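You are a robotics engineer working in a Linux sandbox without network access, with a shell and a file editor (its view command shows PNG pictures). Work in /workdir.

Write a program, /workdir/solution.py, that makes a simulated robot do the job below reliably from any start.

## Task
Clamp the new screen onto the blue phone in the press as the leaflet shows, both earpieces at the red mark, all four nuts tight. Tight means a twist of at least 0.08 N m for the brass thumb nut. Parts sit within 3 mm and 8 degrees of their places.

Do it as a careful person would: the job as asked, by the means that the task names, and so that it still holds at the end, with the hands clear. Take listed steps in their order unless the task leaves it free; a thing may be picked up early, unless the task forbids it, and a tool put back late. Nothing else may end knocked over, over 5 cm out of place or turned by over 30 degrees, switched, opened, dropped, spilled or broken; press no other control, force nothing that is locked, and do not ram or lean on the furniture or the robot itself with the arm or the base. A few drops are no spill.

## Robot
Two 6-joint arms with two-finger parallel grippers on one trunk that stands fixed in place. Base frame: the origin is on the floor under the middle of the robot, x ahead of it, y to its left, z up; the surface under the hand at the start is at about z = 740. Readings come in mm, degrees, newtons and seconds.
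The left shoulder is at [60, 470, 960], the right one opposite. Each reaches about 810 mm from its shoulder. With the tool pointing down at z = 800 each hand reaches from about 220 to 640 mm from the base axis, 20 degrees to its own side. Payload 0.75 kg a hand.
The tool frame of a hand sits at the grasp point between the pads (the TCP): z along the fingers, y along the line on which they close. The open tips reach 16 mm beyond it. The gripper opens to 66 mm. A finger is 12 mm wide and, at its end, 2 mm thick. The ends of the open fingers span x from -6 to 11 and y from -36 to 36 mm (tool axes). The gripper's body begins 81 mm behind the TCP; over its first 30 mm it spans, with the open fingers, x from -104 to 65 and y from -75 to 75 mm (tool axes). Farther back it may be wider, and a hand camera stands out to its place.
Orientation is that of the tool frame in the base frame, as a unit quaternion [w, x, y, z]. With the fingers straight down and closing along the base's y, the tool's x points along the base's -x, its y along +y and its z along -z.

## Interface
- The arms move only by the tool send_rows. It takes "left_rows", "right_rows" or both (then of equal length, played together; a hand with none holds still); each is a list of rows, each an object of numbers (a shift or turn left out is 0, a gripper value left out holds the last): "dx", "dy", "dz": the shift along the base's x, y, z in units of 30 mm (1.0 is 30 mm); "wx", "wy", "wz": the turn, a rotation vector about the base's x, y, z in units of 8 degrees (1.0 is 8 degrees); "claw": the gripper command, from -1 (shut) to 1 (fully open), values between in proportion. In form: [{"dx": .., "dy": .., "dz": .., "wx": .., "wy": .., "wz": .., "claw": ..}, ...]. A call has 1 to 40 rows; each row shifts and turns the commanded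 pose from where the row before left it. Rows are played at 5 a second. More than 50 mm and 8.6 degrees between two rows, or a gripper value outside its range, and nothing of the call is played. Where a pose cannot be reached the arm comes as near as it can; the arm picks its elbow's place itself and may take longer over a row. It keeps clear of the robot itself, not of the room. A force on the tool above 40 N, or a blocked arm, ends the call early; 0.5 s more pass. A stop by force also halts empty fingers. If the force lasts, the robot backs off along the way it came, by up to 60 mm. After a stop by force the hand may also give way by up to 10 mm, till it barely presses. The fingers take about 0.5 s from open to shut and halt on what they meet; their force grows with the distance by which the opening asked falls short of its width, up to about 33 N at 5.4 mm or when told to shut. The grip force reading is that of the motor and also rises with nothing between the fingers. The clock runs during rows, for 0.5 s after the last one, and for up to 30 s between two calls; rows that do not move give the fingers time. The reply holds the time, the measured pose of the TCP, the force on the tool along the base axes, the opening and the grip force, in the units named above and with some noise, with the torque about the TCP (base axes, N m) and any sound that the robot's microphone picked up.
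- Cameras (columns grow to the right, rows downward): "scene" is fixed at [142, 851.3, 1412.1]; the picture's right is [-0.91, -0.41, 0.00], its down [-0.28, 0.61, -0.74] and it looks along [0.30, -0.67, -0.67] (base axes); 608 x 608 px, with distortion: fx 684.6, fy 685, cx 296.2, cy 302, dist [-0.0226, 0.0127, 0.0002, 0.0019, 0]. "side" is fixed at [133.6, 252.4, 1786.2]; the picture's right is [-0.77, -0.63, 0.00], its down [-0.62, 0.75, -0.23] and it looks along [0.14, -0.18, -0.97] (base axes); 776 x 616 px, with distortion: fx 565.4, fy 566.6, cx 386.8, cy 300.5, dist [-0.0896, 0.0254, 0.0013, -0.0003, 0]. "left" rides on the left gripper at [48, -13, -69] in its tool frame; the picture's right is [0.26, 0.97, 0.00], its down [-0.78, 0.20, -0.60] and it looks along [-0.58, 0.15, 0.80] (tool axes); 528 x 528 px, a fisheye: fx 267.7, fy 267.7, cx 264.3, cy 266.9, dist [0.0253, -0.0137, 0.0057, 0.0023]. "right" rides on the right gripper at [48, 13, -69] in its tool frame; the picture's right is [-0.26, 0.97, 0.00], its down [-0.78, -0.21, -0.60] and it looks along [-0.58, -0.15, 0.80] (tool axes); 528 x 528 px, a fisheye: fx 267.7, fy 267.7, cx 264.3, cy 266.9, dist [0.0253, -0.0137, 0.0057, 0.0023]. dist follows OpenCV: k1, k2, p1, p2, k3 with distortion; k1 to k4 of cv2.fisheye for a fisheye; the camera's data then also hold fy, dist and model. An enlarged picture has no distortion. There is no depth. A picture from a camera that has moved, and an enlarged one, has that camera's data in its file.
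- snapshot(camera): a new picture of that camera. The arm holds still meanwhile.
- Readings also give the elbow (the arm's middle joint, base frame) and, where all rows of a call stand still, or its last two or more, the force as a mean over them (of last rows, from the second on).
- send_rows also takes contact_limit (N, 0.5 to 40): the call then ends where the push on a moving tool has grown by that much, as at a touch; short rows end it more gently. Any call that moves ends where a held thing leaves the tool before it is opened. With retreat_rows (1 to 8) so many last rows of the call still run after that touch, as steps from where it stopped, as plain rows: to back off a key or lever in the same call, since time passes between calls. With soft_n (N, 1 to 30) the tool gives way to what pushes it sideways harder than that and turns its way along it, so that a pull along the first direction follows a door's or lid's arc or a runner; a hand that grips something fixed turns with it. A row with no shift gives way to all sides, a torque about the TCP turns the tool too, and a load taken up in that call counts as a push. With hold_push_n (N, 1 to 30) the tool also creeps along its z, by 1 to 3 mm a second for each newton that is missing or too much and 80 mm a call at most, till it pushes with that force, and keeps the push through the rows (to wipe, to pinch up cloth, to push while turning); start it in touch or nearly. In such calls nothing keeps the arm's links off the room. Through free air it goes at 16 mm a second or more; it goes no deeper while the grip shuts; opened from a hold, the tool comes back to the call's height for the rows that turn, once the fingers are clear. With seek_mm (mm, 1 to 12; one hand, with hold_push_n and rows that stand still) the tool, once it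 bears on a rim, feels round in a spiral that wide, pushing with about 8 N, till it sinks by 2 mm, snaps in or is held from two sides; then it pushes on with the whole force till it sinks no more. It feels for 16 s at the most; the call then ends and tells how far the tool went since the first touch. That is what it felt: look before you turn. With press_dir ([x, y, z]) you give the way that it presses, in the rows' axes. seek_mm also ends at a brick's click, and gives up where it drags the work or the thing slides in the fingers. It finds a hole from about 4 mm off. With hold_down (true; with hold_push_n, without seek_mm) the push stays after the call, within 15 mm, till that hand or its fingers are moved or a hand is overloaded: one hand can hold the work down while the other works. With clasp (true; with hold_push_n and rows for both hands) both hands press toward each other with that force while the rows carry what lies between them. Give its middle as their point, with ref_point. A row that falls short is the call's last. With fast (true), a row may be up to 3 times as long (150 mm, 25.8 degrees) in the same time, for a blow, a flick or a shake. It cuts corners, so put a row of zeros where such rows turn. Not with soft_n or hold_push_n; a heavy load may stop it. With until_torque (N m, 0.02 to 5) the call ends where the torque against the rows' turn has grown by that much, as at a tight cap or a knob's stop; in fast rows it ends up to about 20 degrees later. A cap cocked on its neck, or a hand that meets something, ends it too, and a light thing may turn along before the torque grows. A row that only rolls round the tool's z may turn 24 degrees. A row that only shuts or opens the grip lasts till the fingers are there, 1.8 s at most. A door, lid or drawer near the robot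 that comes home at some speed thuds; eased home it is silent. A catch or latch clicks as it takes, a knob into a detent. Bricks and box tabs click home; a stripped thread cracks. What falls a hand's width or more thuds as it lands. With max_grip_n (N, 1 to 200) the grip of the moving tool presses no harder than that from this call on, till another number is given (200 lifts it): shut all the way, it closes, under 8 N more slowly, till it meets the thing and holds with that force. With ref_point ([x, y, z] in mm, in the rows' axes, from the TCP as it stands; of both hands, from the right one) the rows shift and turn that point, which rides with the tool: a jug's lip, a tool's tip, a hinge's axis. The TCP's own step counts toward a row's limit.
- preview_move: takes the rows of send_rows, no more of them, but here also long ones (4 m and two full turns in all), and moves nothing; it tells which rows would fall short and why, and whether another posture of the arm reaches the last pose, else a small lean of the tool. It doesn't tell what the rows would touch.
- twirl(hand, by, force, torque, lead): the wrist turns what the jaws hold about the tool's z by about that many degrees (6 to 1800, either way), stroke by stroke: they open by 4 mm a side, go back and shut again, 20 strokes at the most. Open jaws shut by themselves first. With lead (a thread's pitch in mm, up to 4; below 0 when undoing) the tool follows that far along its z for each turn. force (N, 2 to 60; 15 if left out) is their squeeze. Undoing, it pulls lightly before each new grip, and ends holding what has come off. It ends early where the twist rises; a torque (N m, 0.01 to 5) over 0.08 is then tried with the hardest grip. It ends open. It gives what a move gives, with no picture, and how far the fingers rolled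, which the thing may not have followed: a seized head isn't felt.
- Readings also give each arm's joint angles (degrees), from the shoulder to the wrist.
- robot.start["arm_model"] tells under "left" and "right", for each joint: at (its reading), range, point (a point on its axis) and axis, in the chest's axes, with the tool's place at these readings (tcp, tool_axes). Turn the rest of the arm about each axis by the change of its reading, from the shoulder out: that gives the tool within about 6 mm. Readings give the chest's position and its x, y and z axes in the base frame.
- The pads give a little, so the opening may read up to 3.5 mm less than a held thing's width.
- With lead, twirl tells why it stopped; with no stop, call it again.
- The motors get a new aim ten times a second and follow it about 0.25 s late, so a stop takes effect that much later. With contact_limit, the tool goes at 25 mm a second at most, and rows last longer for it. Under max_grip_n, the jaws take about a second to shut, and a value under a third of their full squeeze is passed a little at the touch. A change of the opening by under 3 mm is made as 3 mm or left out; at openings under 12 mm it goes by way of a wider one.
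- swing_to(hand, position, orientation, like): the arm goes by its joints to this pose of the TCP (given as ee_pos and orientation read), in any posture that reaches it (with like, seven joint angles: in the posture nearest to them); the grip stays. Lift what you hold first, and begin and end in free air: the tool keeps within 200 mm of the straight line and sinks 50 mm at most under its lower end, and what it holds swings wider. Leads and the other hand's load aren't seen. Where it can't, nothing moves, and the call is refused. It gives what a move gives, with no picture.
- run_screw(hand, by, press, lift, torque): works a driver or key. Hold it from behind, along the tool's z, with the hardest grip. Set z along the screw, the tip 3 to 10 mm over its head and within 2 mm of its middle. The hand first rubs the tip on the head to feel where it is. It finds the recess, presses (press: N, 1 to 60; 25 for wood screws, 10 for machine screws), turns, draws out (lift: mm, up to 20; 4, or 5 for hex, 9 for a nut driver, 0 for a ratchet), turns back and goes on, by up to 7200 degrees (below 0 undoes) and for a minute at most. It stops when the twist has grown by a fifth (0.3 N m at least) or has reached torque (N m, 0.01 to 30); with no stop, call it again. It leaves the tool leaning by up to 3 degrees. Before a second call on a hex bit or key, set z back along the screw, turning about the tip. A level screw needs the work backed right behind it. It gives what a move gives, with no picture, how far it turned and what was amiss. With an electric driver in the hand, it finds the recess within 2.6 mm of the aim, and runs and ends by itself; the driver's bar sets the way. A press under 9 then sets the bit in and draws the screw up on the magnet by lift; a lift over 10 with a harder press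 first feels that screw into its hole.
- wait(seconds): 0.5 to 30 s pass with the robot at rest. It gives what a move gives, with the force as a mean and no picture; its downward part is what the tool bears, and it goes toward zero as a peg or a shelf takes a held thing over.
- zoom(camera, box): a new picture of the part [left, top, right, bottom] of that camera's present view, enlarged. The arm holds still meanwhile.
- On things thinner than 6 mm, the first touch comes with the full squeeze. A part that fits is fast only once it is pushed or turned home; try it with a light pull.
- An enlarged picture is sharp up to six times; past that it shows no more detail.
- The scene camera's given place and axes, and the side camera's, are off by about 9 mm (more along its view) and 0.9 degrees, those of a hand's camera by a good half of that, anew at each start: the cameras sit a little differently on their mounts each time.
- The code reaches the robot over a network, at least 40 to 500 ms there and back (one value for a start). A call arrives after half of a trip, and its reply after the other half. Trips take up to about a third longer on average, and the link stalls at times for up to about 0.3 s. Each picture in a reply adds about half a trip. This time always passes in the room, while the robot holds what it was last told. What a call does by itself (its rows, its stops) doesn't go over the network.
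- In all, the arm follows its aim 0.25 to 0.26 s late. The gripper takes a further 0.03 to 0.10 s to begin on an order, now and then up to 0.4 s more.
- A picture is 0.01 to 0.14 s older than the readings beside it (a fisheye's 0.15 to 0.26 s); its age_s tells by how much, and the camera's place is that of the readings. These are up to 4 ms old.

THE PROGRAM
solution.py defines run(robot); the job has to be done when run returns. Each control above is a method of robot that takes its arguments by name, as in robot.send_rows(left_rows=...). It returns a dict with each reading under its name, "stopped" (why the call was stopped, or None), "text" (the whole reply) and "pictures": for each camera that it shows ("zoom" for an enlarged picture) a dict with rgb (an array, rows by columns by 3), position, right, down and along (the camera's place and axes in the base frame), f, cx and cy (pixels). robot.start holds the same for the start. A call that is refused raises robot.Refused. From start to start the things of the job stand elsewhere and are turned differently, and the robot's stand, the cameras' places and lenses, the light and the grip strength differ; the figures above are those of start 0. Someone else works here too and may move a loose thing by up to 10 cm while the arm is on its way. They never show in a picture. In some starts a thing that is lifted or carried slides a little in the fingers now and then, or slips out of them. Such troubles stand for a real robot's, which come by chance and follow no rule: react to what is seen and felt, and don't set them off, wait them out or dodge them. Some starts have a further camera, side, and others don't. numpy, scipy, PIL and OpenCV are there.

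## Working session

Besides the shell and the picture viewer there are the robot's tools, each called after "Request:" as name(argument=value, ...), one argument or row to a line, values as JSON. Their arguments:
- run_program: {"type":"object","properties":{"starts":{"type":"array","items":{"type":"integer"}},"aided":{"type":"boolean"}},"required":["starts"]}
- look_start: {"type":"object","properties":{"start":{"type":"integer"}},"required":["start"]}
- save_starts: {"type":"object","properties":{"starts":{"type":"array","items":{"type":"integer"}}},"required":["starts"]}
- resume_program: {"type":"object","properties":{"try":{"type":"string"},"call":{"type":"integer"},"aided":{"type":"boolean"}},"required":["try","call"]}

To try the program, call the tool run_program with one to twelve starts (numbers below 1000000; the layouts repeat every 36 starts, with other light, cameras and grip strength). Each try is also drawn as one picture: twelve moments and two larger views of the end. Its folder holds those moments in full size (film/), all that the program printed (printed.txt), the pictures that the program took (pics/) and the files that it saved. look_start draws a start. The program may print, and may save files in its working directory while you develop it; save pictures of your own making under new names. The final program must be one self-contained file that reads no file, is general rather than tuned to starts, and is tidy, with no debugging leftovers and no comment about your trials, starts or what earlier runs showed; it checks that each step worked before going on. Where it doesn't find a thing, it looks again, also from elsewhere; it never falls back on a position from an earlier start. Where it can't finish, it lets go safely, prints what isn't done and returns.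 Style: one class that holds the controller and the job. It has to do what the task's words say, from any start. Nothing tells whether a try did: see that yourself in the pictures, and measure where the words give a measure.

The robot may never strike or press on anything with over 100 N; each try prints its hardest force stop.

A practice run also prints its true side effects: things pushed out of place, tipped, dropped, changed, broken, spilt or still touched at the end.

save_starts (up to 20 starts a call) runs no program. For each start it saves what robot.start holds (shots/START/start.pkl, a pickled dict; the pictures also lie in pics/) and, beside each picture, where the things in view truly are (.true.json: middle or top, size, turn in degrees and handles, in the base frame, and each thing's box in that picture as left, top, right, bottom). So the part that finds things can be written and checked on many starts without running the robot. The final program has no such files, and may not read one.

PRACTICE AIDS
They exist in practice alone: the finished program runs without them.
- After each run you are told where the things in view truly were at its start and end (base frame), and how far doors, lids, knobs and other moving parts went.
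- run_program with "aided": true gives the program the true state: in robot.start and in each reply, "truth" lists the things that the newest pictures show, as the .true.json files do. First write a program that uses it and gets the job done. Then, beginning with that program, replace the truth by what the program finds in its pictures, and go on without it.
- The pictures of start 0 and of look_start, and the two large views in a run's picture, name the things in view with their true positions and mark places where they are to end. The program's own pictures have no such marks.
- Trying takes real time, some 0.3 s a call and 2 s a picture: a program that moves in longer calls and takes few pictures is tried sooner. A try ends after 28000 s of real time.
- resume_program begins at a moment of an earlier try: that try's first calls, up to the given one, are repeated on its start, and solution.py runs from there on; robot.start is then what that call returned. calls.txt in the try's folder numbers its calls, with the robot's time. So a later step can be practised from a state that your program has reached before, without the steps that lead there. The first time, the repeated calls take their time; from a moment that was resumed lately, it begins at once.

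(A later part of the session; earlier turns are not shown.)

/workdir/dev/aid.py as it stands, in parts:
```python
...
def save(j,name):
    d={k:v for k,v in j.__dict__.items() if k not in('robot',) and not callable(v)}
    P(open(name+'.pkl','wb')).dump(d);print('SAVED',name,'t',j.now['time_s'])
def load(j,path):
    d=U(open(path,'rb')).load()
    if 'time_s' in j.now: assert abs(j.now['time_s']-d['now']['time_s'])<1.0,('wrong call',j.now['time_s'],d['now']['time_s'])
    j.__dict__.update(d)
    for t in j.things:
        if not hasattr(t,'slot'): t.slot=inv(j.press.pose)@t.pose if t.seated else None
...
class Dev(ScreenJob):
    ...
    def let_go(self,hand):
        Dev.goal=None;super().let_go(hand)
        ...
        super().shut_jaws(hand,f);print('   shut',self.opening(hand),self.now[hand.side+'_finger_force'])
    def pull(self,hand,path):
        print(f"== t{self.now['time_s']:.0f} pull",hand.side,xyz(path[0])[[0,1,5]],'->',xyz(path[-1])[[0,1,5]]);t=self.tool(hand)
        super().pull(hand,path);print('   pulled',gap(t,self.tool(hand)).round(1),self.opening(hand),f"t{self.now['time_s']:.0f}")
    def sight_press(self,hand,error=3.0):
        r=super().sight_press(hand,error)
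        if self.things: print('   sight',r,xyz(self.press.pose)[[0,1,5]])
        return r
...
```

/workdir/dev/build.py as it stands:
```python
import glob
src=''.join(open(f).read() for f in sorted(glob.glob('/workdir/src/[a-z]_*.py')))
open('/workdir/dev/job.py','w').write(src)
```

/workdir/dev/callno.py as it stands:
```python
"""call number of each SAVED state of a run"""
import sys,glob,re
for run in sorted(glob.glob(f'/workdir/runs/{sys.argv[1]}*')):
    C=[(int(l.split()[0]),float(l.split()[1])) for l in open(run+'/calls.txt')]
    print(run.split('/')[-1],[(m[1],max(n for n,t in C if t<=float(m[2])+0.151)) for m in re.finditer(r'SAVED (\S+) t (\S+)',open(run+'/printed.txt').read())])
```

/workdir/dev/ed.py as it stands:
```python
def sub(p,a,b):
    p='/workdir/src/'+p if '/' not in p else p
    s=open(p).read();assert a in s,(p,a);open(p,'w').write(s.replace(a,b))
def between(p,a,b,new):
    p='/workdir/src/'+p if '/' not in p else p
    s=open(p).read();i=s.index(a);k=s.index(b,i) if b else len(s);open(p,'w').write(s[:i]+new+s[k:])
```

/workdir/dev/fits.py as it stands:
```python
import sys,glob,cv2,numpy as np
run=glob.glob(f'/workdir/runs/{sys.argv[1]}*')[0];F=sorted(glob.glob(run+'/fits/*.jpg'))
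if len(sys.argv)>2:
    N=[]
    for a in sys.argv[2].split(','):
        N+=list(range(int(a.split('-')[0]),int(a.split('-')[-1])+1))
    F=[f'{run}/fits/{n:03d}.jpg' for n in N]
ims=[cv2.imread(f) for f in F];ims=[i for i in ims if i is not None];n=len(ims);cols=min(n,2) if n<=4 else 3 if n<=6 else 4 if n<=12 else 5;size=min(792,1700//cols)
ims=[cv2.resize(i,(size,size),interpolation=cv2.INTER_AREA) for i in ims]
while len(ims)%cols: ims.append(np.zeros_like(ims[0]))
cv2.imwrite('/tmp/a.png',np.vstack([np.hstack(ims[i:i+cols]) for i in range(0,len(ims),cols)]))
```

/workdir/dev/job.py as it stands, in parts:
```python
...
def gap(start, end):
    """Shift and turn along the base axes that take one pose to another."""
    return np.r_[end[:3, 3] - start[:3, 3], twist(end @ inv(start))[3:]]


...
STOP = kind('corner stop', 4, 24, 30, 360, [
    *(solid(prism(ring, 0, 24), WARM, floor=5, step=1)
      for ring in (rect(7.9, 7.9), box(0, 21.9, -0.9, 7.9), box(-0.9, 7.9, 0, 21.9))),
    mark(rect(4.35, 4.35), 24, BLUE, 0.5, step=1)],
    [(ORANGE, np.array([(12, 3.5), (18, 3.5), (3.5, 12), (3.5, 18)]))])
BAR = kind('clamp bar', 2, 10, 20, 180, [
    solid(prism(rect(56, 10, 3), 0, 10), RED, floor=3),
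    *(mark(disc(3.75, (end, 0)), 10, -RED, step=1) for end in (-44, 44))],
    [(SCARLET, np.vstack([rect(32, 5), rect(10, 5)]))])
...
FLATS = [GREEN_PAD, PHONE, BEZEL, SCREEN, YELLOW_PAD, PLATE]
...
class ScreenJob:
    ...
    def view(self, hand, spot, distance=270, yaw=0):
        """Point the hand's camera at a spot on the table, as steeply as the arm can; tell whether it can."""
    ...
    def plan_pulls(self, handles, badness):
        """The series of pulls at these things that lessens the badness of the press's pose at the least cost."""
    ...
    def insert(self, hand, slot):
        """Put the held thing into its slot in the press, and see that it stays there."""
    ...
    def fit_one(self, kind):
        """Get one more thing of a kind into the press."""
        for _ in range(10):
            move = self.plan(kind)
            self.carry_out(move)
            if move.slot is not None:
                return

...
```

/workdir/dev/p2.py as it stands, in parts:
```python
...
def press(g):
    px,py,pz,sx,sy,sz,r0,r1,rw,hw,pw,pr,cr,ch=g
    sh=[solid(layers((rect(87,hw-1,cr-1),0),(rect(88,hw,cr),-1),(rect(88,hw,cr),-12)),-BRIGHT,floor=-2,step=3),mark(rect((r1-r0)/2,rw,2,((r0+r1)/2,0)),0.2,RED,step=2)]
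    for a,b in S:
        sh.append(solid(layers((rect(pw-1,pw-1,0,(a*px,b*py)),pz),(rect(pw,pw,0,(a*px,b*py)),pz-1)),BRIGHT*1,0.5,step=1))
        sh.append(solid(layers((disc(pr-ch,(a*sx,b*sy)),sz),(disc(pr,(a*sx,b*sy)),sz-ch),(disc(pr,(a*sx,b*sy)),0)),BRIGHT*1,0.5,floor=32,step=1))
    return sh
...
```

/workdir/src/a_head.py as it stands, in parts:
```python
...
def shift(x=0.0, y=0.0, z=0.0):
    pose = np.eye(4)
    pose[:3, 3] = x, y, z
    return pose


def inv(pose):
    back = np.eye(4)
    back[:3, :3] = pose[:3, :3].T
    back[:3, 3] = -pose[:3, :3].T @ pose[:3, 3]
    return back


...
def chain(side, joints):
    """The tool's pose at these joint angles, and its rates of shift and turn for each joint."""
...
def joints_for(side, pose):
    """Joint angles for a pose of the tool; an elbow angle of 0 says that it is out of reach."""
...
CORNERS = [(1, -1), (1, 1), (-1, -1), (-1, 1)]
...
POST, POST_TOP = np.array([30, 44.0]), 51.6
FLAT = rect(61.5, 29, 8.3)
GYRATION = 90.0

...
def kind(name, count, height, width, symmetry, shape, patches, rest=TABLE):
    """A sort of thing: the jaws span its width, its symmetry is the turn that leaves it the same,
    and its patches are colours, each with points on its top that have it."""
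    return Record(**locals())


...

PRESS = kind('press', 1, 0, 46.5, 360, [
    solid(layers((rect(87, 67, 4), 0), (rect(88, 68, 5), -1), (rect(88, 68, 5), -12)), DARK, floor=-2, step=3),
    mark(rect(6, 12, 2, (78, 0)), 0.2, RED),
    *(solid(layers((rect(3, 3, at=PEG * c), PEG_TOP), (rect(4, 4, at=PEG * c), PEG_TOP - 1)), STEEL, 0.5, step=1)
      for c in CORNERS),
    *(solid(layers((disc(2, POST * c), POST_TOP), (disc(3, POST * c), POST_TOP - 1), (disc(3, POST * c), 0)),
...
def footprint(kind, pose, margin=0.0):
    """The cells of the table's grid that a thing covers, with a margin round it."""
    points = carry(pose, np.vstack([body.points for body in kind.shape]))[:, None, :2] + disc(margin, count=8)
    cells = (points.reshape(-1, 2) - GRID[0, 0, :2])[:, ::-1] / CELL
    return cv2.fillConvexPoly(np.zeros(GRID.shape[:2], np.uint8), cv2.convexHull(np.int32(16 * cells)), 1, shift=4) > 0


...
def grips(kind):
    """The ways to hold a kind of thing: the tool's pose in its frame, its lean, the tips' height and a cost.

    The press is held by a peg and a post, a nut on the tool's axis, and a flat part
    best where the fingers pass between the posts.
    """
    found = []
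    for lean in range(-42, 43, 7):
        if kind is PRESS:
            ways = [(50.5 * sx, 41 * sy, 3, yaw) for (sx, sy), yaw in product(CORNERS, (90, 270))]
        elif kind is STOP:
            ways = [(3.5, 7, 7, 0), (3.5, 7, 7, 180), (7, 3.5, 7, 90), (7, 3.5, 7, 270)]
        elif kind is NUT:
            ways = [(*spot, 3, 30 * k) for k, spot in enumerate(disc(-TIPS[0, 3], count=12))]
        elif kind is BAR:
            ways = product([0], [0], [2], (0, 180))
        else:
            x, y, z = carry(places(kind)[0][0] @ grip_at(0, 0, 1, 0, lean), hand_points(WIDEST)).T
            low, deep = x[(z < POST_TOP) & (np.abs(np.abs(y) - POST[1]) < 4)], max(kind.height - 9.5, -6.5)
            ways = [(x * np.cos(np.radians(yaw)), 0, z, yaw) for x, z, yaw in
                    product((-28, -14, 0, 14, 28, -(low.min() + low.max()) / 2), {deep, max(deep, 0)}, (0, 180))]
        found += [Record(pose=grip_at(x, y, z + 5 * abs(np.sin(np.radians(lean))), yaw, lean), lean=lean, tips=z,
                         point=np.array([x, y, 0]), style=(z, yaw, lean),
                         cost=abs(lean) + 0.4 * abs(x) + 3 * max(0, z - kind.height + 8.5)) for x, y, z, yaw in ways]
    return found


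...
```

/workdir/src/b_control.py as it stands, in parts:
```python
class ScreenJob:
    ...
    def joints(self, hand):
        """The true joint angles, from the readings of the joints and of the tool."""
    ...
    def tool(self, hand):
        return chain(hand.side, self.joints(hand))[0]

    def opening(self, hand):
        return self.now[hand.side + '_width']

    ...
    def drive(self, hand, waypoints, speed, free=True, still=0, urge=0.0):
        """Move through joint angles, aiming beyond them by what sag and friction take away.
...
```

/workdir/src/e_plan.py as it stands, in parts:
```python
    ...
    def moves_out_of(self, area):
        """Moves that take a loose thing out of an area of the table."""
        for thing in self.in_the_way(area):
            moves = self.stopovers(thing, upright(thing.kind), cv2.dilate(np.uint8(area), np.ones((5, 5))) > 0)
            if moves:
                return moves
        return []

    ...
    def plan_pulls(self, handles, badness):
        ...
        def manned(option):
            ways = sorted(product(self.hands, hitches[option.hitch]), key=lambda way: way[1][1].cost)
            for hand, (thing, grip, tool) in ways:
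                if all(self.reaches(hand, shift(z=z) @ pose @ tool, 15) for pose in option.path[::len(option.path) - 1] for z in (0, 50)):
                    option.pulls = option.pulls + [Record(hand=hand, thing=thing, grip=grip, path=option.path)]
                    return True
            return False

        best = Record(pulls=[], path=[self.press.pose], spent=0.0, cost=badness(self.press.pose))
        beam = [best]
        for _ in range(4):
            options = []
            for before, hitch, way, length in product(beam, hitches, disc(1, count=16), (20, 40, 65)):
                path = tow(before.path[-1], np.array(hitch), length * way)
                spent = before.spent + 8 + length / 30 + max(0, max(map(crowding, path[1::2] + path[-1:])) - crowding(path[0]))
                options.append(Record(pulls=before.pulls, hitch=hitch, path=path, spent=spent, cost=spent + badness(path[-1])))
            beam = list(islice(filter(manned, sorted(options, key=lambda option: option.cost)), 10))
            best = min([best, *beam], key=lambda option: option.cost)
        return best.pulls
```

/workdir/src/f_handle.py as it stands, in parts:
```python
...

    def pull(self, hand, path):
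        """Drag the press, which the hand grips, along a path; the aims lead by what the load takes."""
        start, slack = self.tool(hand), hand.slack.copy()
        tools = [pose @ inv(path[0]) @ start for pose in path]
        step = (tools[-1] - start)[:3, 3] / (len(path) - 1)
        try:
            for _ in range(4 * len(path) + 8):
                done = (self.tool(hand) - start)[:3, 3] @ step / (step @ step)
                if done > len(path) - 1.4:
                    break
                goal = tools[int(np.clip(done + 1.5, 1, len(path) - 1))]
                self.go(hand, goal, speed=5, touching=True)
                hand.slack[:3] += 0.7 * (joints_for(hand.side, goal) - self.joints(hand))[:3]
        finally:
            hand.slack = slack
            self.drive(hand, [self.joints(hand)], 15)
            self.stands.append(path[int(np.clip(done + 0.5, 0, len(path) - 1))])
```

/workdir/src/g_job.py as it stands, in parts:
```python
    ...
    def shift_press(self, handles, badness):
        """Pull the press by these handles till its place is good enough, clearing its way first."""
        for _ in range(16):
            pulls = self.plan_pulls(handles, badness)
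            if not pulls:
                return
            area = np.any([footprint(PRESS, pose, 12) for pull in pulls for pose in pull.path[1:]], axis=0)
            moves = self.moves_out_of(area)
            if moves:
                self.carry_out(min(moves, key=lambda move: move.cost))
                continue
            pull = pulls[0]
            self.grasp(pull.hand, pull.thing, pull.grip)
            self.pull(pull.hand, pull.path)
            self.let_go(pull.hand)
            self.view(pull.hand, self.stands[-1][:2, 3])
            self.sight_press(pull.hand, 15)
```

Request:
resume_program(
  try="021_start7",
  call=51,
)

```text
start 7: the program ran to its end; ended at 208 s after 36 calls; force stops 0; side effects: press bed is still touched; picture: runs/027_start7/film.png
truly, at the start (base frame, mm): screen press middle [473.0, -2.0, 772.0], turned -93.0 degrees; orange corner stop middle [347.0, -40.0, 752.0], turned 169.0 degrees; orange corner stop middle [377.0, 113.0, 752.0], turned -52.0 degrees; orange corner stop middle [321.0, 309.0, 752.0], turned 36.0 degrees; orange corner stop middle [294.0, 223.0, 752.0], turned 6.0 degrees; green rubber pad middle [563.0, 316.0, 754.0], turned -110.0 degrees; open blue phone middle [533.0, 235.0, 757.0], turned -110.0 degrees; white screen bezel middle [503.0, 154.0, 754.0], turned -110.0 degrees; new phone screen middle [558.0, -184.0, 754.0], turned -100.0 degrees; yellow rubber pad middle [544.0, -269.0, 756.0], turned -100.0 degrees; pressure plate middle [529.0, -354.0, 758.0], turned -100.0 degrees; red clamp bar middle [285.0, -10.0, 745.0], turned 80.0 degrees; red clamp bar middle [294.0, -319.0, 745.0], turned 127.0 degrees; brass thumb nut middle [368.0, -105.0, 747.0], turned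 0.0 degrees; brass thumb nut middle [386.0, -167.0, 747.0], turned -23.0 degrees; brass thumb nut middle [301.0, -176.0, 747.0], turned -63.0 degrees
truly, at the end (base frame, mm): screen press middle [471.0, -1.0, 772.0], turned -92.0 degrees; orange corner stop middle [347.0, -40.0, 752.0], turned 169.0 degrees; orange corner stop middle [377.0, 113.0, 752.0], turned -52.0 degrees; orange corner stop middle [321.0, 309.0, 752.0], turned 36.0 degrees; orange corner stop middle [294.0, 223.0, 752.0], turned 6.0 degrees; green rubber pad middle [563.0, 316.0, 754.0], turned -110.0 degrees; open blue phone middle [533.0, 235.0, 757.0], turned -110.0 degrees; white screen bezel middle [503.0, 154.0, 754.0], turned -110.0 degrees; new phone screen middle [558.0, -184.0, 754.0], turned -100.0 degrees; yellow rubber pad middle [544.0, -269.0, 756.0], turned -100.0 degrees; pressure plate middle [529.0, -354.0, 758.0], turned -100.0 degrees; red clamp bar middle [285.0, -10.0, 745.0], turned 80.0 degrees; red clamp bar middle [294.0, -319.0, 745.0], turned 127.0 degrees; brass thumb nut middle [368.0, -105.0, 747.0], turned 0.0 degrees; brass thumb nut middle [386.0, -167.0, 747.0], turned -23.0 degrees; brass thumb nut middle [301.0, -176.0, 747.0], turned -63.0 degrees
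  [1] t160 locate press 0.62/153 [-0.6 -0.1  0.4 -0.2 -0.1 -0.1]
   shut 46.6 32.4
SAVED grasped t 175.2
== t175 pull left [475.93  -2.65  -2.82] -> [463.61  -0.17   0.05]
[-0.4  0.5  0.1 -0.3 -0.7  0.9] [-4. -8. 20.] [ 0.   -0.07 -0.16] [ 17. -16.  -5.] time_s: 176.9
[-1.   0.9  0.2 -0.5 -0.8  1.1] [-9. -7. 20.] [ 0.31 -0.37  0.46] [ 19. -19.  -9.] time_s: 178.3
[-1.1  1.   0.3 -0.5 -0.9  1.1] [-12.  -8.  16.] [ 0.62 -0.38  0.51] [ 13. -10.  -6.] time_s: 179.7
[-1.2  1.   0.3 -0.5 -0.8  1.1] [-15. -10.   9.] [ 0.92 -0.35  0.5 ] [ 1.  6. -1.] time_s: 181.2
[-1.2  1.1  0.3 -0.5 -0.9  1.1] [-18. -10.   7.] [ 1.22 -0.32  0.5 ] [10. -3.  0.] time_s: 182.6
[-1.2  1.   0.3 -0.4 -0.8  1.3] [-19. -14.   9.] [ 1.51 -0.28  0.46] [10. -3.  1.] time_s: 184.1
[-1.4  1.2  0.3 -0.4 -0.9  1.3] [-22. -15.  14.] [ 1.8  -0.29  0.52] [ 22. -16.  -3.] time_s: 185.7
[-1.4  1.1  0.4 -0.2 -0.9  1.3] [-23. -17.   9.] [ 2.05 -0.24  0.48] [-1. 11.  1.] time_s: 187.2
[-1.4  1.4  0.3 -0.3 -1.1  1.3] [-25. -18.  18.] [ 2.28 -0.27  0.58] [ 21. -15.  -6.] time_s: 189.0
[-1.5  1.3  0.4 -0.  -1.1  1.3] [-26. -20.   8.] [ 2.5  -0.15  0.39] [-1. 13.  2.] time_s: 190.8
[-1.6  1.5  0.4 -0.1 -1.2  1.3] [-28. -21.  18.] [ 2.67 -0.18  0.49] [ 19. -10.  -6.] time_s: 192.5
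[-1.9  1.4  0.5  0.  -1.3  1.2] [-29. -22.   8.] [ 2.83 -0.1   0.39] [7. 5. 2.] time_s: 194.3
[-1.8  1.2  0.5  0.3 -1.2  1.2] [-30. -23.   8.] [ 2.93 -0.02  0.29] [4. 9. 3.] time_s: 195.6
[-2.   1.4  0.5  0.1 -1.5  1.1] [-31. -22.  17.] [ 3.01 -0.1   0.52] [ 20. -11.  -6.] time_s: 197.4
[-2.4  1.1  0.8  0.3 -1.4  0.8] [-31. -23.   7.] [3.05 0.01 0.36] [ 1. 13.  2.] time_s: 199.2
[-2.3  1.2  0.8  0.3 -1.4  0.8] [-32. -18.   2.] [3.05 0.04 0.4 ] [10.  1.  4.] time_s: 200.7
[-2.3  1.2  0.8  0.4 -1.5  0.8] [-33. -18.   2.] [3.06 0.06 0.48] [12. -2.  5.] time_s: 202.1
[-2.3  1.1  0.8  0.3 -1.4  0.7] [-30. -16.   1.] [3.03 0.1  0.52] [17. -8.  7.] time_s: 203.6
[-2.4  1.2  0.8  0.4 -1.5  0.8] [-32. -17.   1.] [3.03 0.13 0.56] [4. 9. 5.] time_s: 205.0
[-2.3  1.1  0.8  0.3 -1.4  0.8] [-31. -15.   0.] [2.99 0.16 0.62] [14. -4.  6.] time_s: 206.6
   pulled [-2.3  0.8  0.6  0.3 -1.4  0.7] 46.6 t208
```

```bash
cd /workdir; PYTHONPATH=dev python3 - <<'EOF'
from ed import *
sub('f_handle.py',"int(np.clip(done + 1.5, 1, len(path) - 1))","int(np.clip(done + 2, 1, len(path) - 1))")
sub('f_handle.py',"hand.slack[:3] += 0.7 * (joints_for(hand.side, goal) - self.joints(hand))[:3]","hand.slack[:5] += 0.6 * (joints_for(hand.side, goal) - self.joints(hand))[:5]")
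EOF
python3 dev/build.py; python3 dev/callno.py 027
cat > solution.py <<'EOF'
import sys; sys.path.insert(0,'/workdir/dev')
from aid import *
class D(Dev):
    on=False
    def go(s,h,*a,**k):
        super().go(h,*a,**k)
        if s.on: print(gap(s.t0,s.tool(h)).round(1),gap(s.t0,chain(h.side,h.aim+h.offsets)[0]).round(0)[:3],h.slack[:5],np.round(s.now[h.side+'_force']))
def run(robot):
    j=D(robot);load(j,'/workdir/runs/027_start7/grasped.pkl');j.press.pose=j.stands[-1]
    p=j.plan_pulls([j.press],j.awkwardness)[0]
    j.on=True;j.t0=j.tool(p.hand)
    j.pull(p.hand,p.path);j.on=False
    j.let_go(p.hand);j.view(p.hand,j.stands[-1][:2,3]);j.sight_press(p.hand,15)
EOF
```

```text
027_start7 [('grasped', 66)]
```

Request:
resume_program(
  try="027_start7",
  call=66,
)

```text
start 7: the program crashed; ended at 203 s after 16 calls; force stops 0; side effects: press bed is still touched; picture: runs/028_start7/film.png
truly, at the start (base frame, mm): screen press middle [473.0, -2.0, 772.0], turned -93.0 degrees; orange corner stop middle [347.0, -40.0, 752.0], turned 169.0 degrees; orange corner stop middle [377.0, 113.0, 752.0], turned -52.0 degrees; orange corner stop middle [321.0, 309.0, 752.0], turned 36.0 degrees; orange corner stop middle [294.0, 223.0, 752.0], turned 6.0 degrees; green rubber pad middle [563.0, 316.0, 754.0], turned -110.0 degrees; open blue phone middle [533.0, 235.0, 757.0], turned -110.0 degrees; white screen bezel middle [503.0, 154.0, 754.0], turned -110.0 degrees; new phone screen middle [558.0, -184.0, 754.0], turned -100.0 degrees; yellow rubber pad middle [544.0, -269.0, 756.0], turned -100.0 degrees; pressure plate middle [529.0, -354.0, 758.0], turned -100.0 degrees; red clamp bar middle [285.0, -10.0, 745.0], turned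 80.0 degrees; red clamp bar middle [294.0, -319.0, 745.0], turned 127.0 degrees; brass thumb nut middle [368.0, -105.0, 747.0], turned 0.0 degrees; brass thumb nut middle [386.0, -167.0, 747.0], turned -23.0 degrees; brass thumb nut middle [301.0, -176.0, 747.0], turned -63.0 degrees
truly, at the end (base frame, mm): screen press middle [413.0, 2.0, 772.0], turned -71.0 degrees; orange corner stop middle [325.0, -47.0, 752.0], turned 154.0 degrees; orange corner stop middle [377.0, 113.0, 752.0], turned -52.0 degrees; orange corner stop middle [321.0, 309.0, 752.0], turned 36.0 degrees; orange corner stop middle [294.0, 223.0, 752.0], turned 6.0 degrees; green rubber pad middle [563.0, 316.0, 754.0], turned -110.0 degrees; open blue phone middle [533.0, 235.0, 757.0], turned -110.0 degrees; white screen bezel middle [503.0, 154.0, 754.0], turned -110.0 degrees; new phone screen middle [558.0, -184.0, 754.0], turned -100.0 degrees; yellow rubber pad middle [544.0, -269.0, 756.0], turned -100.0 degrees; pressure plate middle [529.0, -354.0, 758.0], turned -100.0 degrees; red clamp bar middle [285.0, -10.0, 745.0], turned 80.0 degrees; red clamp bar middle [294.0, -319.0, 745.0], turned 127.0 degrees; brass thumb nut middle [368.0, -105.0, 747.0], turned 0.0 degrees; brass thumb nut middle [386.0, -167.0, 747.0], turned -23.0 degrees; brass thumb nut middle [301.0, -176.0, 747.0], turned -63.0 degrees
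] [-24.  -9.  19.] [ 1.1  -0.33  0.51  0.13  0.8 ] [ 6. -1. -6.]
[-12.    5.3   1.   -0.3  -0.5   4.6] [-34. -13.  18.] [ 1.44 -0.2   0.4   0.37  0.75] [ 21. -14.  -6.]
[-13.5   5.8   1.3  -0.1  -0.6   4.7] [-42. -14.  13.] [ 2.08 -0.2   0.54  0.5   0.92] [ 21. -12.  -3.]
[-13.5   5.7   1.4   0.2  -0.5   4.8] [-46. -18.   7.] [ 2.63 -0.05  0.39  0.77  1.17] [ 5. 10.  1.]
[-13.5   5.8   1.4   0.2  -0.5   4.8] [-53. -19.   2.] [ 3.15 -0.02  0.52  1.1   1.12] [19. -7.  6.]
[-13.5   5.8   1.4   0.2  -0.5   4.8] [-58. -22.   3.] [ 3.67 -0.01  0.66  1.42  1.03] [15.  2.  5.]
[-13.5   5.9   1.4   0.2  -0.5   4.9] [-64. -25.   1.] [4.2  0.02 0.77 1.75 0.97] [20. -4.  6.]
[-13.5   5.9   1.4   0.2  -0.5   4.9] [-69. -28.   0.] [4.73 0.06 0.86 2.07 0.93] [21. -1.  7.]
[-13.6   6.    1.4   0.1  -0.5   4.9] [-75. -31.  -1.] [5.26 0.1  0.95 2.39 0.9 ] [23. -3.  9.]
[-16.6   4.7   1.1   0.1  -0.1   5.1] [-79. -36.   2.] [5.79 0.19 0.93 2.71 0.95] [22.  0.  7.]
[-31.4  -1.    0.2  -0.3   0.3   5.7] [-88. -39.  11.] [6.2  0.27 0.91 2.78 0.87] [21. -2. -3.]
[-53.8  -8.8   0.4  -0.1   0.1   6.6] [-100.  -36.   10.] [6.15 0.41 0.67 2.5  1.04] [ 21. -10.  -0.]
Traceback (most recent call last):
  File "solution.py", line 12, in run
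    j.pull(p.hand,p.path);j.on=False
    ~~~~~~^^^^^^^^^^^^^^^
  File "/workdir/dev/aid.py", line 79, in pull
    super().pull(hand,path);print('   pulled',gap(t,self.tool(hand)).round(1),self.opening(hand),f"t{self.now['time_s']:.0f}")
    ~~~~~~~~~~~~^^^^^^^^^^^
  File "/workdir/dev/job.py", line 1201, in pull
    self.go(hand, goal, speed=5, touching=True)
    ~~~~~~~^^^^^^^^^^^^^^^^^^^^^^^^^^^^^^^^^^^^
  File "solution.py", line 6, in go
    super().go(h,*a,**k)
    ~~~~~~~~~~^^^^^^^^^^
  File "/workdir/dev/job.py", line 670, in go
    self.drive(hand, waypoints[1:], speed, still=still)
    ~~~~~~~~~~^^^^^^^^^^^^^^^^^^^^^^^^^^^^^^^^^^^^^^^^^
  File "/workdir/dev/job.py", line 663, in drive
    self.play(hand, rows + [{}] * still)
    ~~~~~~~~~^^^^^^^^^^^^^^^^^^^^^^^^^^^
  File "/workdir/dev/job.py", line 625, in play
    raise Trouble(f"the {hand.side} arm was stopped: {self.now['stopped']}")
job.Trouble: the left arm was stopped: stopped in row 1 (left hand): the held thing left the tool; the commanded pose is now the measured one
```

```bash
cd /workdir; PYTHONPATH=dev python3 - <<'EOF'
from ed import *
between('f_handle.py',"    def pull(self",None,'''    def pull(self, hand, path):
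        """Drag the press, which the hand grips, along a path; the aims lead by what the load takes."""
        start, slack, done = self.tool(hand), hand.slack.copy(), 0
        tools = [shift(z=2.5) @ pose @ inv(path[0]) @ start for pose in path]
        step, last = (tools[-1] - tools[0])[:3, 3] / (len(path) - 1), len(path) - 1
        try:
            for ahead in range(1, 3 * last + 12):
                goal = tools[int(np.clip(min(done + 1.8, 1 + ahead / 3), 1, last))]
                hand.slack += [1.3, 0.6, 0.6, 0.6, 0.6, 0] * (joints_for(hand.side, goal) - self.joints(hand))
                self.go(hand, goal, speed=10, touching=True)
                done = (self.tool(hand) - start)[:3, 3] @ step / (step @ step)
                if done > last - 0.4:
                    break
        finally:
            hand.slack = slack
            self.drive(hand, [self.joints(hand)], 25)
            self.stands.append(path[int(np.clip(done + 0.5, 0, last))])

''')
sub('a_head.py',"ways = [(50.5 * sx, 41 * sy, 3, yaw) for (sx, sy), yaw in product(CORNERS, (90, 270))]","ways = [(*post, 3, yaw) for post, yaw in product(POST * CORNERS, range(0, 360, 45))]")
sub('a_head.py',"PRESS = kind('press', 1, 0, 46.5, 360,","PRESS = kind('press', 1, 0, 6, 360,")
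sub('a_head.py',"The press is held by a peg and a post,","The press is held by a post,")
sub('a_head.py',"GYRATION = 90.0","GYRATION = 80.0")
sub('e_plan.py',"key=lambda way: way[1][1].cost)","""
                          key=lambda way: way[1][1].cost + 40 * abs((option.path[0] @ way[1][2])[:2, 0] @ option.way))""")
sub('e_plan.py',"Record(pulls=before.pulls, hitch=hitch,","Record(pulls=before.pulls, hitch=hitch, way=way,")
sub('e_plan.py',"np.ones((5, 5))) > 0)","np.ones((9, 9))) > 0)")
sub('g_job.py',"footprint(PRESS, pose, 12)","footprint(PRESS, pose, 15)")
EOF
python3 dev/build.py; python3 /tmp/t8.py | cut -c1-250
cat > solution.py <<'EOF'
import sys; sys.path.insert(0,'/workdir/dev')
from aid import *
class D(Dev):
    on=False
    def go(s,h,*a,**k):
        super().go(h,*a,**k)
        if s.on: print(gap(s.t0,s.tool(h)).round(1),gap(s.t0,chain(h.side,h.aim+h.offsets)[0]).round(0)[:3],np.round(s.now[h.side+'_force']),s.opening(h))
    def pull(s,h,p):
        s.on=True;s.t0=s.tool(h);super().pull(h,p);s.on=False
def run(robot):
    j=D(robot);load(j,'/workdir/runs/021_start7/cal.pkl')
    j.shift_press([j.press],j.awkwardness);save(j,'dragged')
EOF
```

```text
0 2s [370. 158.   7.] 52 [('l', [-30.0, -44.0], 0, [362.0, 97.0, 15.0]), ('l', [30.0, 44.0], 0, [340.0, 67.0, 21.0])] 0
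2 2s [491.  33.  -2.] 497 [('l', [-30.0, 44.0], 0, [438.0, 64.0, 9.0]), ('l', [-30.0, -44.0], 0, [388.0, 33.0, -4.0])] 5
3 2s [565.  90.  -8.] 841 [('l', [-30.0, 44.0], -7, [514.0, 121.0, 5.0]), ('l', [-30.0, -44.0], 0, [462.0, 112.0, -12.0]), ('l', [-30.0, 44.0], 0, [418.0, 97.0, 9.0])] 46
5 2s [503.  -8.   2.] 563 [('l', [-30.0, 44.0], 7, [449.0, 23.0, 11.0]), ('l', [30.0, -44.0], 21, [405.0, 9.0, -9.0])] 0
6 2s [533.  48.   0.] 854 [('l', [-30.0, 44.0], 0, [479.0, 58.0, 16.0]), ('l', [-30.0, 44.0], 0, [421.0, 87.0, 22.0]), ('l', [30.0, -44.0], 0, [389.0, 55.0, 0.0]), ('l', [30.0, -44.0], 14, [395.0, 18.0, -7.0])] 0
7 2s [476.  -3.  -3.] 318 [('r', [30.0, -44.0], -14, [428.0, 28.0, -17.0]), ('l', [30.0, 44.0], 0, [394.0, 22.0, -8.0])] 0
8 2s [467.  -1.  -7.] 267 [('l', [-30.0, 44.0], 0, [436.0, 5.0, 4.0]), ('r', [30.0, -44.0], 7, [405.0, 10.0, -7.0])] 0
9 2s [492. 108.   4.] 181 [('l', [-30.0, 44.0], 0, [436.0, 118.0, 19.0]), ('l', [-30.0, -44.0], 0, [389.0, 87.0, 4.0]), ('l', [30.0, 44.0], 0, [364.0, 57.0, 8.0])] 1
10 2s [422.  52.   2.] 130 [('l', [30.0, 44.0], 0, [381.0, 4.0, 7.0])] 0
13 2s [541. -20.  -0.] 969 [('r', [30.0, -44.0], -21, [492.0, 11.0, -14.0]), ('l', [30.0, 44.0], -21, [438.0, 1.0, 2.0]), ('r', [30.0, -44.0], 7, [407.0, 7.0, -9.0])] 1
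14 2s [530.  51.   8.] 818 [('l', [-30.0, -44.0], -21, [480.0, 20.0, -4.0]), ('l', [30.0, 44.0], -14, [429.0, -11.0, 8.0]), ('r', [30.0, -44.0], -7, [397.0, 8.0, 1.0])] 0
15 2s [459.  65.   3.] 202 [('l', [30.0, -44.0], 14, [409.0, 73.0, -16.0]), ('l', [-30.0, -44.0], 0, [379.0, 19.0, -7.0])] 0
```

Request:
resume_program(
  try="021_start7",
  call=51,
)

```text
start 7: the program ran to its end; ended at 358 s after 114 calls; force stops 0; side effects: none; picture: runs/029_start7/film.png
truly, at the start (base frame, mm): screen press middle [473.0, -2.0, 772.0], turned -93.0 degrees; orange corner stop middle [347.0, -40.0, 752.0], turned 169.0 degrees; orange corner stop middle [377.0, 113.0, 752.0], turned -52.0 degrees; orange corner stop middle [321.0, 309.0, 752.0], turned 36.0 degrees; orange corner stop middle [294.0, 223.0, 752.0], turned 6.0 degrees; green rubber pad middle [563.0, 316.0, 754.0], turned -110.0 degrees; open blue phone middle [533.0, 235.0, 757.0], turned -110.0 degrees; white screen bezel middle [503.0, 154.0, 754.0], turned -110.0 degrees; new phone screen middle [558.0, -184.0, 754.0], turned -100.0 degrees; yellow rubber pad middle [544.0, -269.0, 756.0], turned -100.0 degrees; pressure plate middle [529.0, -354.0, 758.0], turned -100.0 degrees; red clamp bar middle [285.0, -10.0, 745.0], turned 80.0 degrees; red clamp bar middle [294.0, -319.0, 745.0], turned 127.0 degrees; brass thumb nut middle [368.0, -105.0, 747.0], turned 0.0 degrees; brass thumb nut middle [386.0, -167.0, 747.0], turned -23.0 degrees; brass thumb nut middle [301.0, -176.0, 747.0], turned -63.0 degrees
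truly, at the end (base frame, mm): screen press middle [413.0, 9.0, 772.0], turned -96.0 degrees; orange corner stop middle [318.0, -107.0, 752.0], turned -30.0 degrees; orange corner stop middle [382.0, 161.0, 752.0], turned -120.0 degrees; orange corner stop middle [321.0, 309.0, 752.0], turned 36.0 degrees; orange corner stop middle [294.0, 223.0, 752.0], turned 6.0 degrees; green rubber pad middle [563.0, 316.0, 754.0], turned -110.0 degrees; open blue phone middle [533.0, 235.0, 757.0], turned -110.0 degrees; white screen bezel middle [503.0, 154.0, 754.0], turned -110.0 degrees; new phone screen middle [558.0, -184.0, 754.0], turned -100.0 degrees; yellow rubber pad middle [544.0, -269.0, 756.0], turned -100.0 degrees; pressure plate middle [529.0, -354.0, 758.0], turned -100.0 degrees; red clamp bar middle [311.0, 168.0, 745.0], turned 30.0 degrees; red clamp bar middle [294.0, -319.0, 745.0], turned 127.0 degrees; brass thumb nut middle [368.0, -105.0, 747.0], turned 0.0 degrees; brass thumb nut middle [386.0, -167.0, 747.0], turned -23.0 degrees; brass thumb nut middle [301.0, -176.0, 747.0], turned -63.0 degrees
 2.5] [-25.  -8.  17.] [-7. 14. -4.] 5.5
[-14.1  10.3   1.1   0.9   0.3   2.4] [-25. -12.  18.] [-8. 16. -4.] 5.5
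[-17.2  11.3   1.1  -0.3  -0.2   3.8] [-35. -13.  28.] [ 22. -16. -12.] 5.5
[-22.4   9.3   1.1   0.5   0.    3.2] [-39. -16.  20.] [-3. 14. -5.] 5.5
[-22.7   8.4   1.5   0.7   0.4   3.2] [-32. -13.  21.] [-9. 16. -5.] 5.5
[-25.6   9.7   1.4  -0.7  -0.2   4.9] [-40. -12.  30.] [ 21. -18. -12.] 5.5
[-29.4  10.    1.6   0.1  -0.    4.4] [-40. -10.  21.] [-5. 12. -6.] 5.5
[-29.9   9.9   1.6   0.4   0.2   4.4] [-34.  -7.  22.] [-6. 13. -7.] 5.5
[-33.3  11.3   1.8  -0.7  -0.1   5.9] [-39.  -3.  32.] [ 18. -17. -16.] 5.5
[-35.   12.8   2.   -0.1   0.1   5.7] [-37.   0.  23.] [-7.  9. -8.] 5.5
[-35.2  13.1   2.1   0.3   0.3   5.7] [-34.   1.  23.] [-9. 11. -7.] 5.5
[-39.   15.8   2.3  -0.1  -0.2   6.9] [-44.   1.  32.] [ 19. -19. -15.] 5.5
   pulled [-38.9  15.7   2.3  -0.2  -0.4   6.9] 5.3 t264
   sight True [443.84  15.35   5.81]
== t272 clamp bar L x0 (2, 180, 0) cost 53 from [288. -11. 740.  80.] to [315. 165.  30.]
  [6] t284 locate clamp  0.98/127 [ 1.  -1.1 -1.4  0.   0.1 -0.2]
   shut 19.4 33.3
  [7] t296 check_hold clamp  0.97/115 [-0.2 -0.6  0.2  0.8  0.4 -0.1]
  [8] t319 locate press 0.75/220 [ 0.1 -0.   0.1 -0.2  0.1  0.1]
   shut 5.3 33.0
== t330 pull right [443.84  15.35   5.81] -> [412.33   9.62  -5.23]
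[-2.8 -2.1  0.2  0.6 -0.6 -1.8] [-10.  10.  23.] [ 20.  20. -11.] 5.5
[-6.  -2.9  0.7 -0.  -0.1 -1.8] [-16.  12.  14.] [ -4. -12.  -4.] 5.5
[-10.9  -4.4   0.3  -0.3  -0.3  -3.8] [-31.  18.  25.] [ 21.  17. -11.] 5.5
[-16.   -3.9   0.6  -0.9  -0.1  -3.4] [-35.  21.  16.] [ -3. -14.  -5.] 5.5
[-16.7  -3.4   0.9  -1.    0.3  -3.4] [-29.  19.  18.] [ 1. -7. -2.] 5.3
[-17.5  -3.7   0.6  -0.1  -0.3  -5.6] [-43.  26.  28.] [ 22.  14. -11.] 5.5
[-22.5  -0.7   0.9   0.    0.1  -5.4] [-48.  29.  20.] [ 6. -6. -8.] 5.5
[-28.7   2.9   1.1  -0.2   0.4  -4.8] [-41.  25.  21.] [ -6. -15.  -8.] 5.5
[-30.    2.4   1.4   0.3   0.   -6.9] [-45.  23.  31.] [ 20.  19. -15.] 5.3
[-30.9   2.3   1.3   0.3  -0.1  -7.2] [-42.  20.  22.] [ 2. -2. -9.] 5.5
[-32.4   1.3   1.4  -0.1   0.2  -6.9] [-37.  16.  23.] [ -4.  -8. -10.] 5.5
[-36.1   0.    1.6  -0.   -0.2  -8.8] [-48.  19.  32.] [ 19.  19. -15.] 5.5
[-37.2  -0.2   1.6  -0.    0.1  -9. ] [-43.  16.  24.] [ 1. -4. -9.] 5.5
[-38.1  -0.8   2.6  -0.3   0.5  -9.1] [-39.  14.  24.] [ -8. -13. -10.] 5.5
   pulled [-38.   -0.6   1.7  -0.3   0.5  -9.1] 5.5 t350
   sight True [416.17   8.72  -6.6 ]
SAVED dragged t 357.0
```

```bash
cd /workdir; sed -i 's|1 + ahead / 3|1 + ahead / 2|' src/f_handle.py; python3 dev/build.py; python3 dev/callno.py 029
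cat > solution.py <<'EOF'
import sys; sys.path.insert(0,'/workdir/dev')
from aid import *
def run(robot):
    j=Dev(robot);load(j,'/workdir/runs/029_start7/dragged.pkl')
    for _ in range(4): j.fit_one(STOP)
    save(j,'stops')
    for k in FLATS: j.fit_one(k);save(j,k.name.split()[0])
    for _ in range(2): j.fit_one(BAR)
    save(j,'bars')
EOF
```

```text
029_start7 [('dragged', 164)]
```

Request:
resume_program(
  try="029_start7",
  call=165,
)

```text
start 7: the program crashed; ended at 644 s after 189 calls; force stops 0; side effects: press stop2 is still touched; picture: runs/030_start7/film.png
truly, at the start (base frame, mm): screen press middle [473.0, -2.0, 772.0], turned -93.0 degrees; orange corner stop middle [347.0, -40.0, 752.0], turned 169.0 degrees; orange corner stop middle [377.0, 113.0, 752.0], turned -52.0 degrees; orange corner stop middle [321.0, 309.0, 752.0], turned 36.0 degrees; orange corner stop middle [294.0, 223.0, 752.0], turned 6.0 degrees; green rubber pad middle [563.0, 316.0, 754.0], turned -110.0 degrees; open blue phone middle [533.0, 235.0, 757.0], turned -110.0 degrees; white screen bezel middle [503.0, 154.0, 754.0], turned -110.0 degrees; new phone screen middle [558.0, -184.0, 754.0], turned -100.0 degrees; yellow rubber pad middle [544.0, -269.0, 756.0], turned -100.0 degrees; pressure plate middle [529.0, -354.0, 758.0], turned -100.0 degrees; red clamp bar middle [285.0, -10.0, 745.0], turned 80.0 degrees; red clamp bar middle [294.0, -319.0, 745.0], turned 127.0 degrees; brass thumb nut middle [368.0, -105.0, 747.0], turned 0.0 degrees; brass thumb nut middle [386.0, -167.0, 747.0], turned -23.0 degrees; brass thumb nut middle [301.0, -176.0, 747.0], turned -63.0 degrees
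truly, at the end (base frame, mm): screen press middle [411.0, 11.0, 772.0], turned -95.0 degrees; orange corner stop middle [318.0, -107.0, 752.0], turned -30.0 degrees; orange corner stop middle [351.0, 47.0, 766.0], turned 85.0 degrees; orange corner stop middle [477.0, 33.0, 782.0], turned -7.0 degrees; orange corner stop middle [346.0, -13.0, 766.0], turned 175.0 degrees; green rubber pad middle [563.0, 316.0, 754.0], turned -110.0 degrees; open blue phone middle [533.0, 235.0, 757.0], turned -110.0 degrees; white screen bezel middle [503.0, 154.0, 754.0], turned -110.0 degrees; new phone screen middle [558.0, -184.0, 754.0], turned -100.0 degrees; yellow rubber pad middle [544.0, -269.0, 756.0], turned -100.0 degrees; pressure plate middle [529.0, -354.0, 758.0], turned -100.0 degrees; red clamp bar middle [311.0, 168.0, 745.0], turned 30.0 degrees; red clamp bar middle [294.0, -319.0, 745.0], turned 127.0 degrees; brass thumb nut middle [368.0, -105.0, 747.0], turned 0.0 degrees; brass thumb nut middle [386.0, -167.0, 747.0], turned -23.0 degrees; brass thumb nut middle [301.0, -176.0, 747.0], turned -63.0 degrees
118 [ 0.6 -0.6  0.3  0.1 -0.1  0.1]
     settle  [ 0.  -0.1 16.   0.3  0.4  0.3] [-14.  16.   1.]
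     lower   [-3.4  3.5 14.6  1.2  1.3 -0.3] [-4.  6.  3.]
     wiggle  [ 0.1  1.5 12.3  0.3  0.5 -0.5] [ 3. -4.  4.]
  [17] t523 check_hold corner 0.97/130 [-0.  -0.   0.1 -0.1  0.2  0. ]
     settle  [-1.   1.1 18.   0.8  0.7 -0.1] [ 6. -6.  1.]
     lower   [-3.6  3.9 14.3  1.4  1.4 -0.2] [-10.  12.   3.]
     wiggle  [-1.   1.3 12.5  0.6  0.8 -0.2] [ 4. -4.  2.]
  [18] t548 check_hold corner 0.97/130 [-0.  -0.   0.  -0.1  0.   0. ]
     settle  [ 0.3  0.4 16.9  0.7  0.6 -0.1] [ 5. -6.  2.]
     lower   [-4.6  6.5 18.4  2.3  1.8 -0.1] [-0.  1.  3.]
     wiggle  [ 0.5 -0.1 12.6  0.4  0.3 -0.4] [ 8. -8.  1.]
  [19] t570 check_hold corner 0.97/130 [-0. -0.  0. -0.  0.  0.]
     settle  [-2.8  0.2 21.   1.2  0.9 -0.1] [ 6. -6.  2.]
     lower   [-6.8  4.1 17.3  2.1  1.8 -0.1] [ 1. -0.  3.]
     wiggle  [ 0.4 -1.2 10.4  0.9 -0.1 -0.1] [ 6. -6.  2.]
  [20] t595 check_hold corner 0.97/130 [-0. -0.  0. -0.  0.  0.]
     settle  [ 0.4  1.1 19.1  0.6  0.7  0.1] [ 7. -7.  0.]
     lower   [ 0.3  3.2 13.9  1.3  0.8  0.1] [-12.  16.   3.]
     wiggle  [-1.6  2.3 13.9  0.8  1.2 -0.1] [  8. -10.   5.]
  [21] t618 check_hold corner 0.97/130 [ 0.  -0.   0.  -0.1 -0.1  0. ]
     settle  [-3.1  2.2 21.   1.1  1.1 -0.1] [ 4. -4.  1.]
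     lower   [-8.2  6.  18.7  1.9  2.2 -0.2] [-9. 10.  2.]
     wiggle  [ 1.3  0.2 15.5  0.3 -0.2 -0.4] [-11.  13.   2.]
  [22] t643 check_hold corner 0.97/130 [-0.  -0.   0.1 -0.   0.1 -0. ]
Traceback (most recent call last):
  File "solution.py", line 5, in run
    for _ in range(4): j.fit_one(STOP)
                       ~~~~~~~~~^^^^^^
  File "/workdir/dev/job.py", line 1254, in fit_one
    self.carry_out(move)
    ~~~~~~~~~~~~~~^^^^^^
  File "/workdir/dev/aid.py", line 74, in carry_out
    super().carry_out(m)
    ~~~~~~~~~~~~~~~~~^^^
  File "/workdir/dev/job.py", line 1248, in carry_out
    self.insert(hand, move.slot)
    ~~~~~~~~~~~^^^^^^^^^^^^^^^^^
  File "/workdir/dev/job.py", line 1234, in insert
    self.slip_on(hand, goal, entry)
    ~~~~~~~~~~~~^^^^^^^^^^^^^^^^^^^
  File "/workdir/dev/job.py", line 1164, in slip_on
    raise Trouble(f'the {hand.held.kind.name} does not go on')
job.Trouble: the corner stop does not go on
```

```bash
cd /workdir; head -42 runs/030_start7/printed.txt | cut -c1-150; python3 dev/fits.py 030 15,16,17,22
```

```text
== t357 corner stop L x4 (7, 180, 0) cost 13 from [ 303.  230.  740. -175.] slot [-70. -38.   0.   0.]
  [1] t366 locate corner 0.99/165 [ 0.1 -0.6 -0.5  0.2 -0.2  0.1]
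   shut 28.8 33.2
  [2] t381 check_hold corner 0.85/84 [ 0.7 -1.2  0.1  0.2 -0.3  0.3]
  [3] t389 check_hold corner 0.93/91 [ 0.1  0.   0.1  0.1 -0.2  0. ]
  [4] t389 aim_at press 0.66/130 [ 0.2 -0.8  0.6  0.2 -0.  -0.1]
     settle  [ 0.3  0.4 16.8 -0.5 -0.1  0. ] [-3.  6.  1.]
     lower   [ 1.  -0.7 11.4 -0.7 -0.2  0.1] [-1.  3.  6.]
     wiggle  [ 0.3  0.2  6.4 -0.6  0.1  0.3] [1. 0. 3.]
  [5] t408 check_hold corner 0.92/89 [ 0.  -0.  -0.  -0.  -0.1  0. ]
     wiggle  [ 0.3 -0.  -0.2 -0.6  0.   0.3] [0. 2. 4.]
  [6] t416 locate corner 1.00/167 [ 0.5  0.4 -0.9  0.2 -0.2  0.2]
== t416 corner stop L x7 (7, 270, 0) cost 16 from [390. 150. 740.  60.] slot [-70.  38.   0. -90.]
  [7] t425 locate corner 0.98/158 [ 0.7  2.4 -0.5  0.1  0.2 -0.3]
   shut 28.8 33.0
  [8] t438 check_hold corner 0.87/82 [-0.  -0.  -0.   0.1  0.5 -0.1]
  [9] t444 check_hold corner 0.96/90 [-0.1  0.1  0.1  0.1  0.1 -0. ]
  [10] t444 aim_at press 0.94/138 [ 0.3 -0.6  0.2  0.  -0.1 -0.1]
     settle  [ 0.2  0.6 16.1 -0.2 -0.8  0.1] [ 7. -9. -5.]
     lower   [ 0.  -0.2  5.9 -0.4 -0.6  0.1] [-5.  9.  4.]
  [11] t464 check_hold corner 0.98/92 [-0.   0.1  0.1  0.   0.1 -0.1]
     wiggle  [ 0.3  0.3 -0.2 -0.4 -0.4  0.2] [-5.  9.  7.]
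  [12] t472 locate corner 1.00/161 [ 0.  -0.  -0.6  0.1  0.2  0.2]
== t472 corner stop L x4 (7, 0, 7) cost 41 from [ 326.  319.  740. -144.] slot [ 70.  38.   0. 180.]
  [13] t478 locate corner 1.00/178 [-0.4  0.2  0.  -0.2  0.3 -0.1]
   shut 28.8 33.3
  [14] t498 check_hold corner 0.92/123 [ 1.1 -1.6 -0.2 -0.4  0.3 -0.2]
  [15] t503 check_hold corner 0.97/130 [-0.1 -0.1  0.1 -0.2  0.  -0. ]
  [16] t503 aim_at press 0.61/118 [ 0.6 -0.6  0.3  0.1 -0.1  0.1]
     settle  [ 0.  -0.1 16.   0.3  0.4  0.3] [-14.  16.   1.]
     lower   [-3.4  3.5 14.6  1.2  1.3 -0.3] [-4.  6.  3.]
     wiggle  [ 0.1  1.5 12.3  0.3  0.5 -0.5] [ 3. -4.  4.]
  [17] t523 check_hold corner 0.97/130 [-0.  -0.   0.1 -0.1  0.2  0. ]
     settle  [-1.   1.1 18.   0.8  0.7 -0.1] [ 6. -6.  1.]
     lower   [-3.6  3.9 14.3  1.4  1.4 -0.2] [-10.  12.   3.]
     wiggle  [-1.   1.3 12.5  0.6  0.8 -0.2] [ 4. -4.  2.]
  [18] t548 check_hold corner 0.97/130 [-0.  -0.   0.  -0.1  0.   0. ]
     settle  [ 0.3  0.4 16.9  0.7  0.6 -0.1] [ 5. -6.  2.]
     lower   [-4.6  6.5 18.4  2.3  1.8 -0.1] [-0.  1.  3.]
     wiggle  [ 0.5 -0.1 12.6  0.4  0.3 -0.4] [ 8. -8.  1.]
  [19] t570 check_hold corner 0.97/130 [-0. -0.  0. -0.  0.  0.]
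     settle  [-2.8  0.2 21.   1.2  0.9 -0.1] [ 6. -6.  2.]
```

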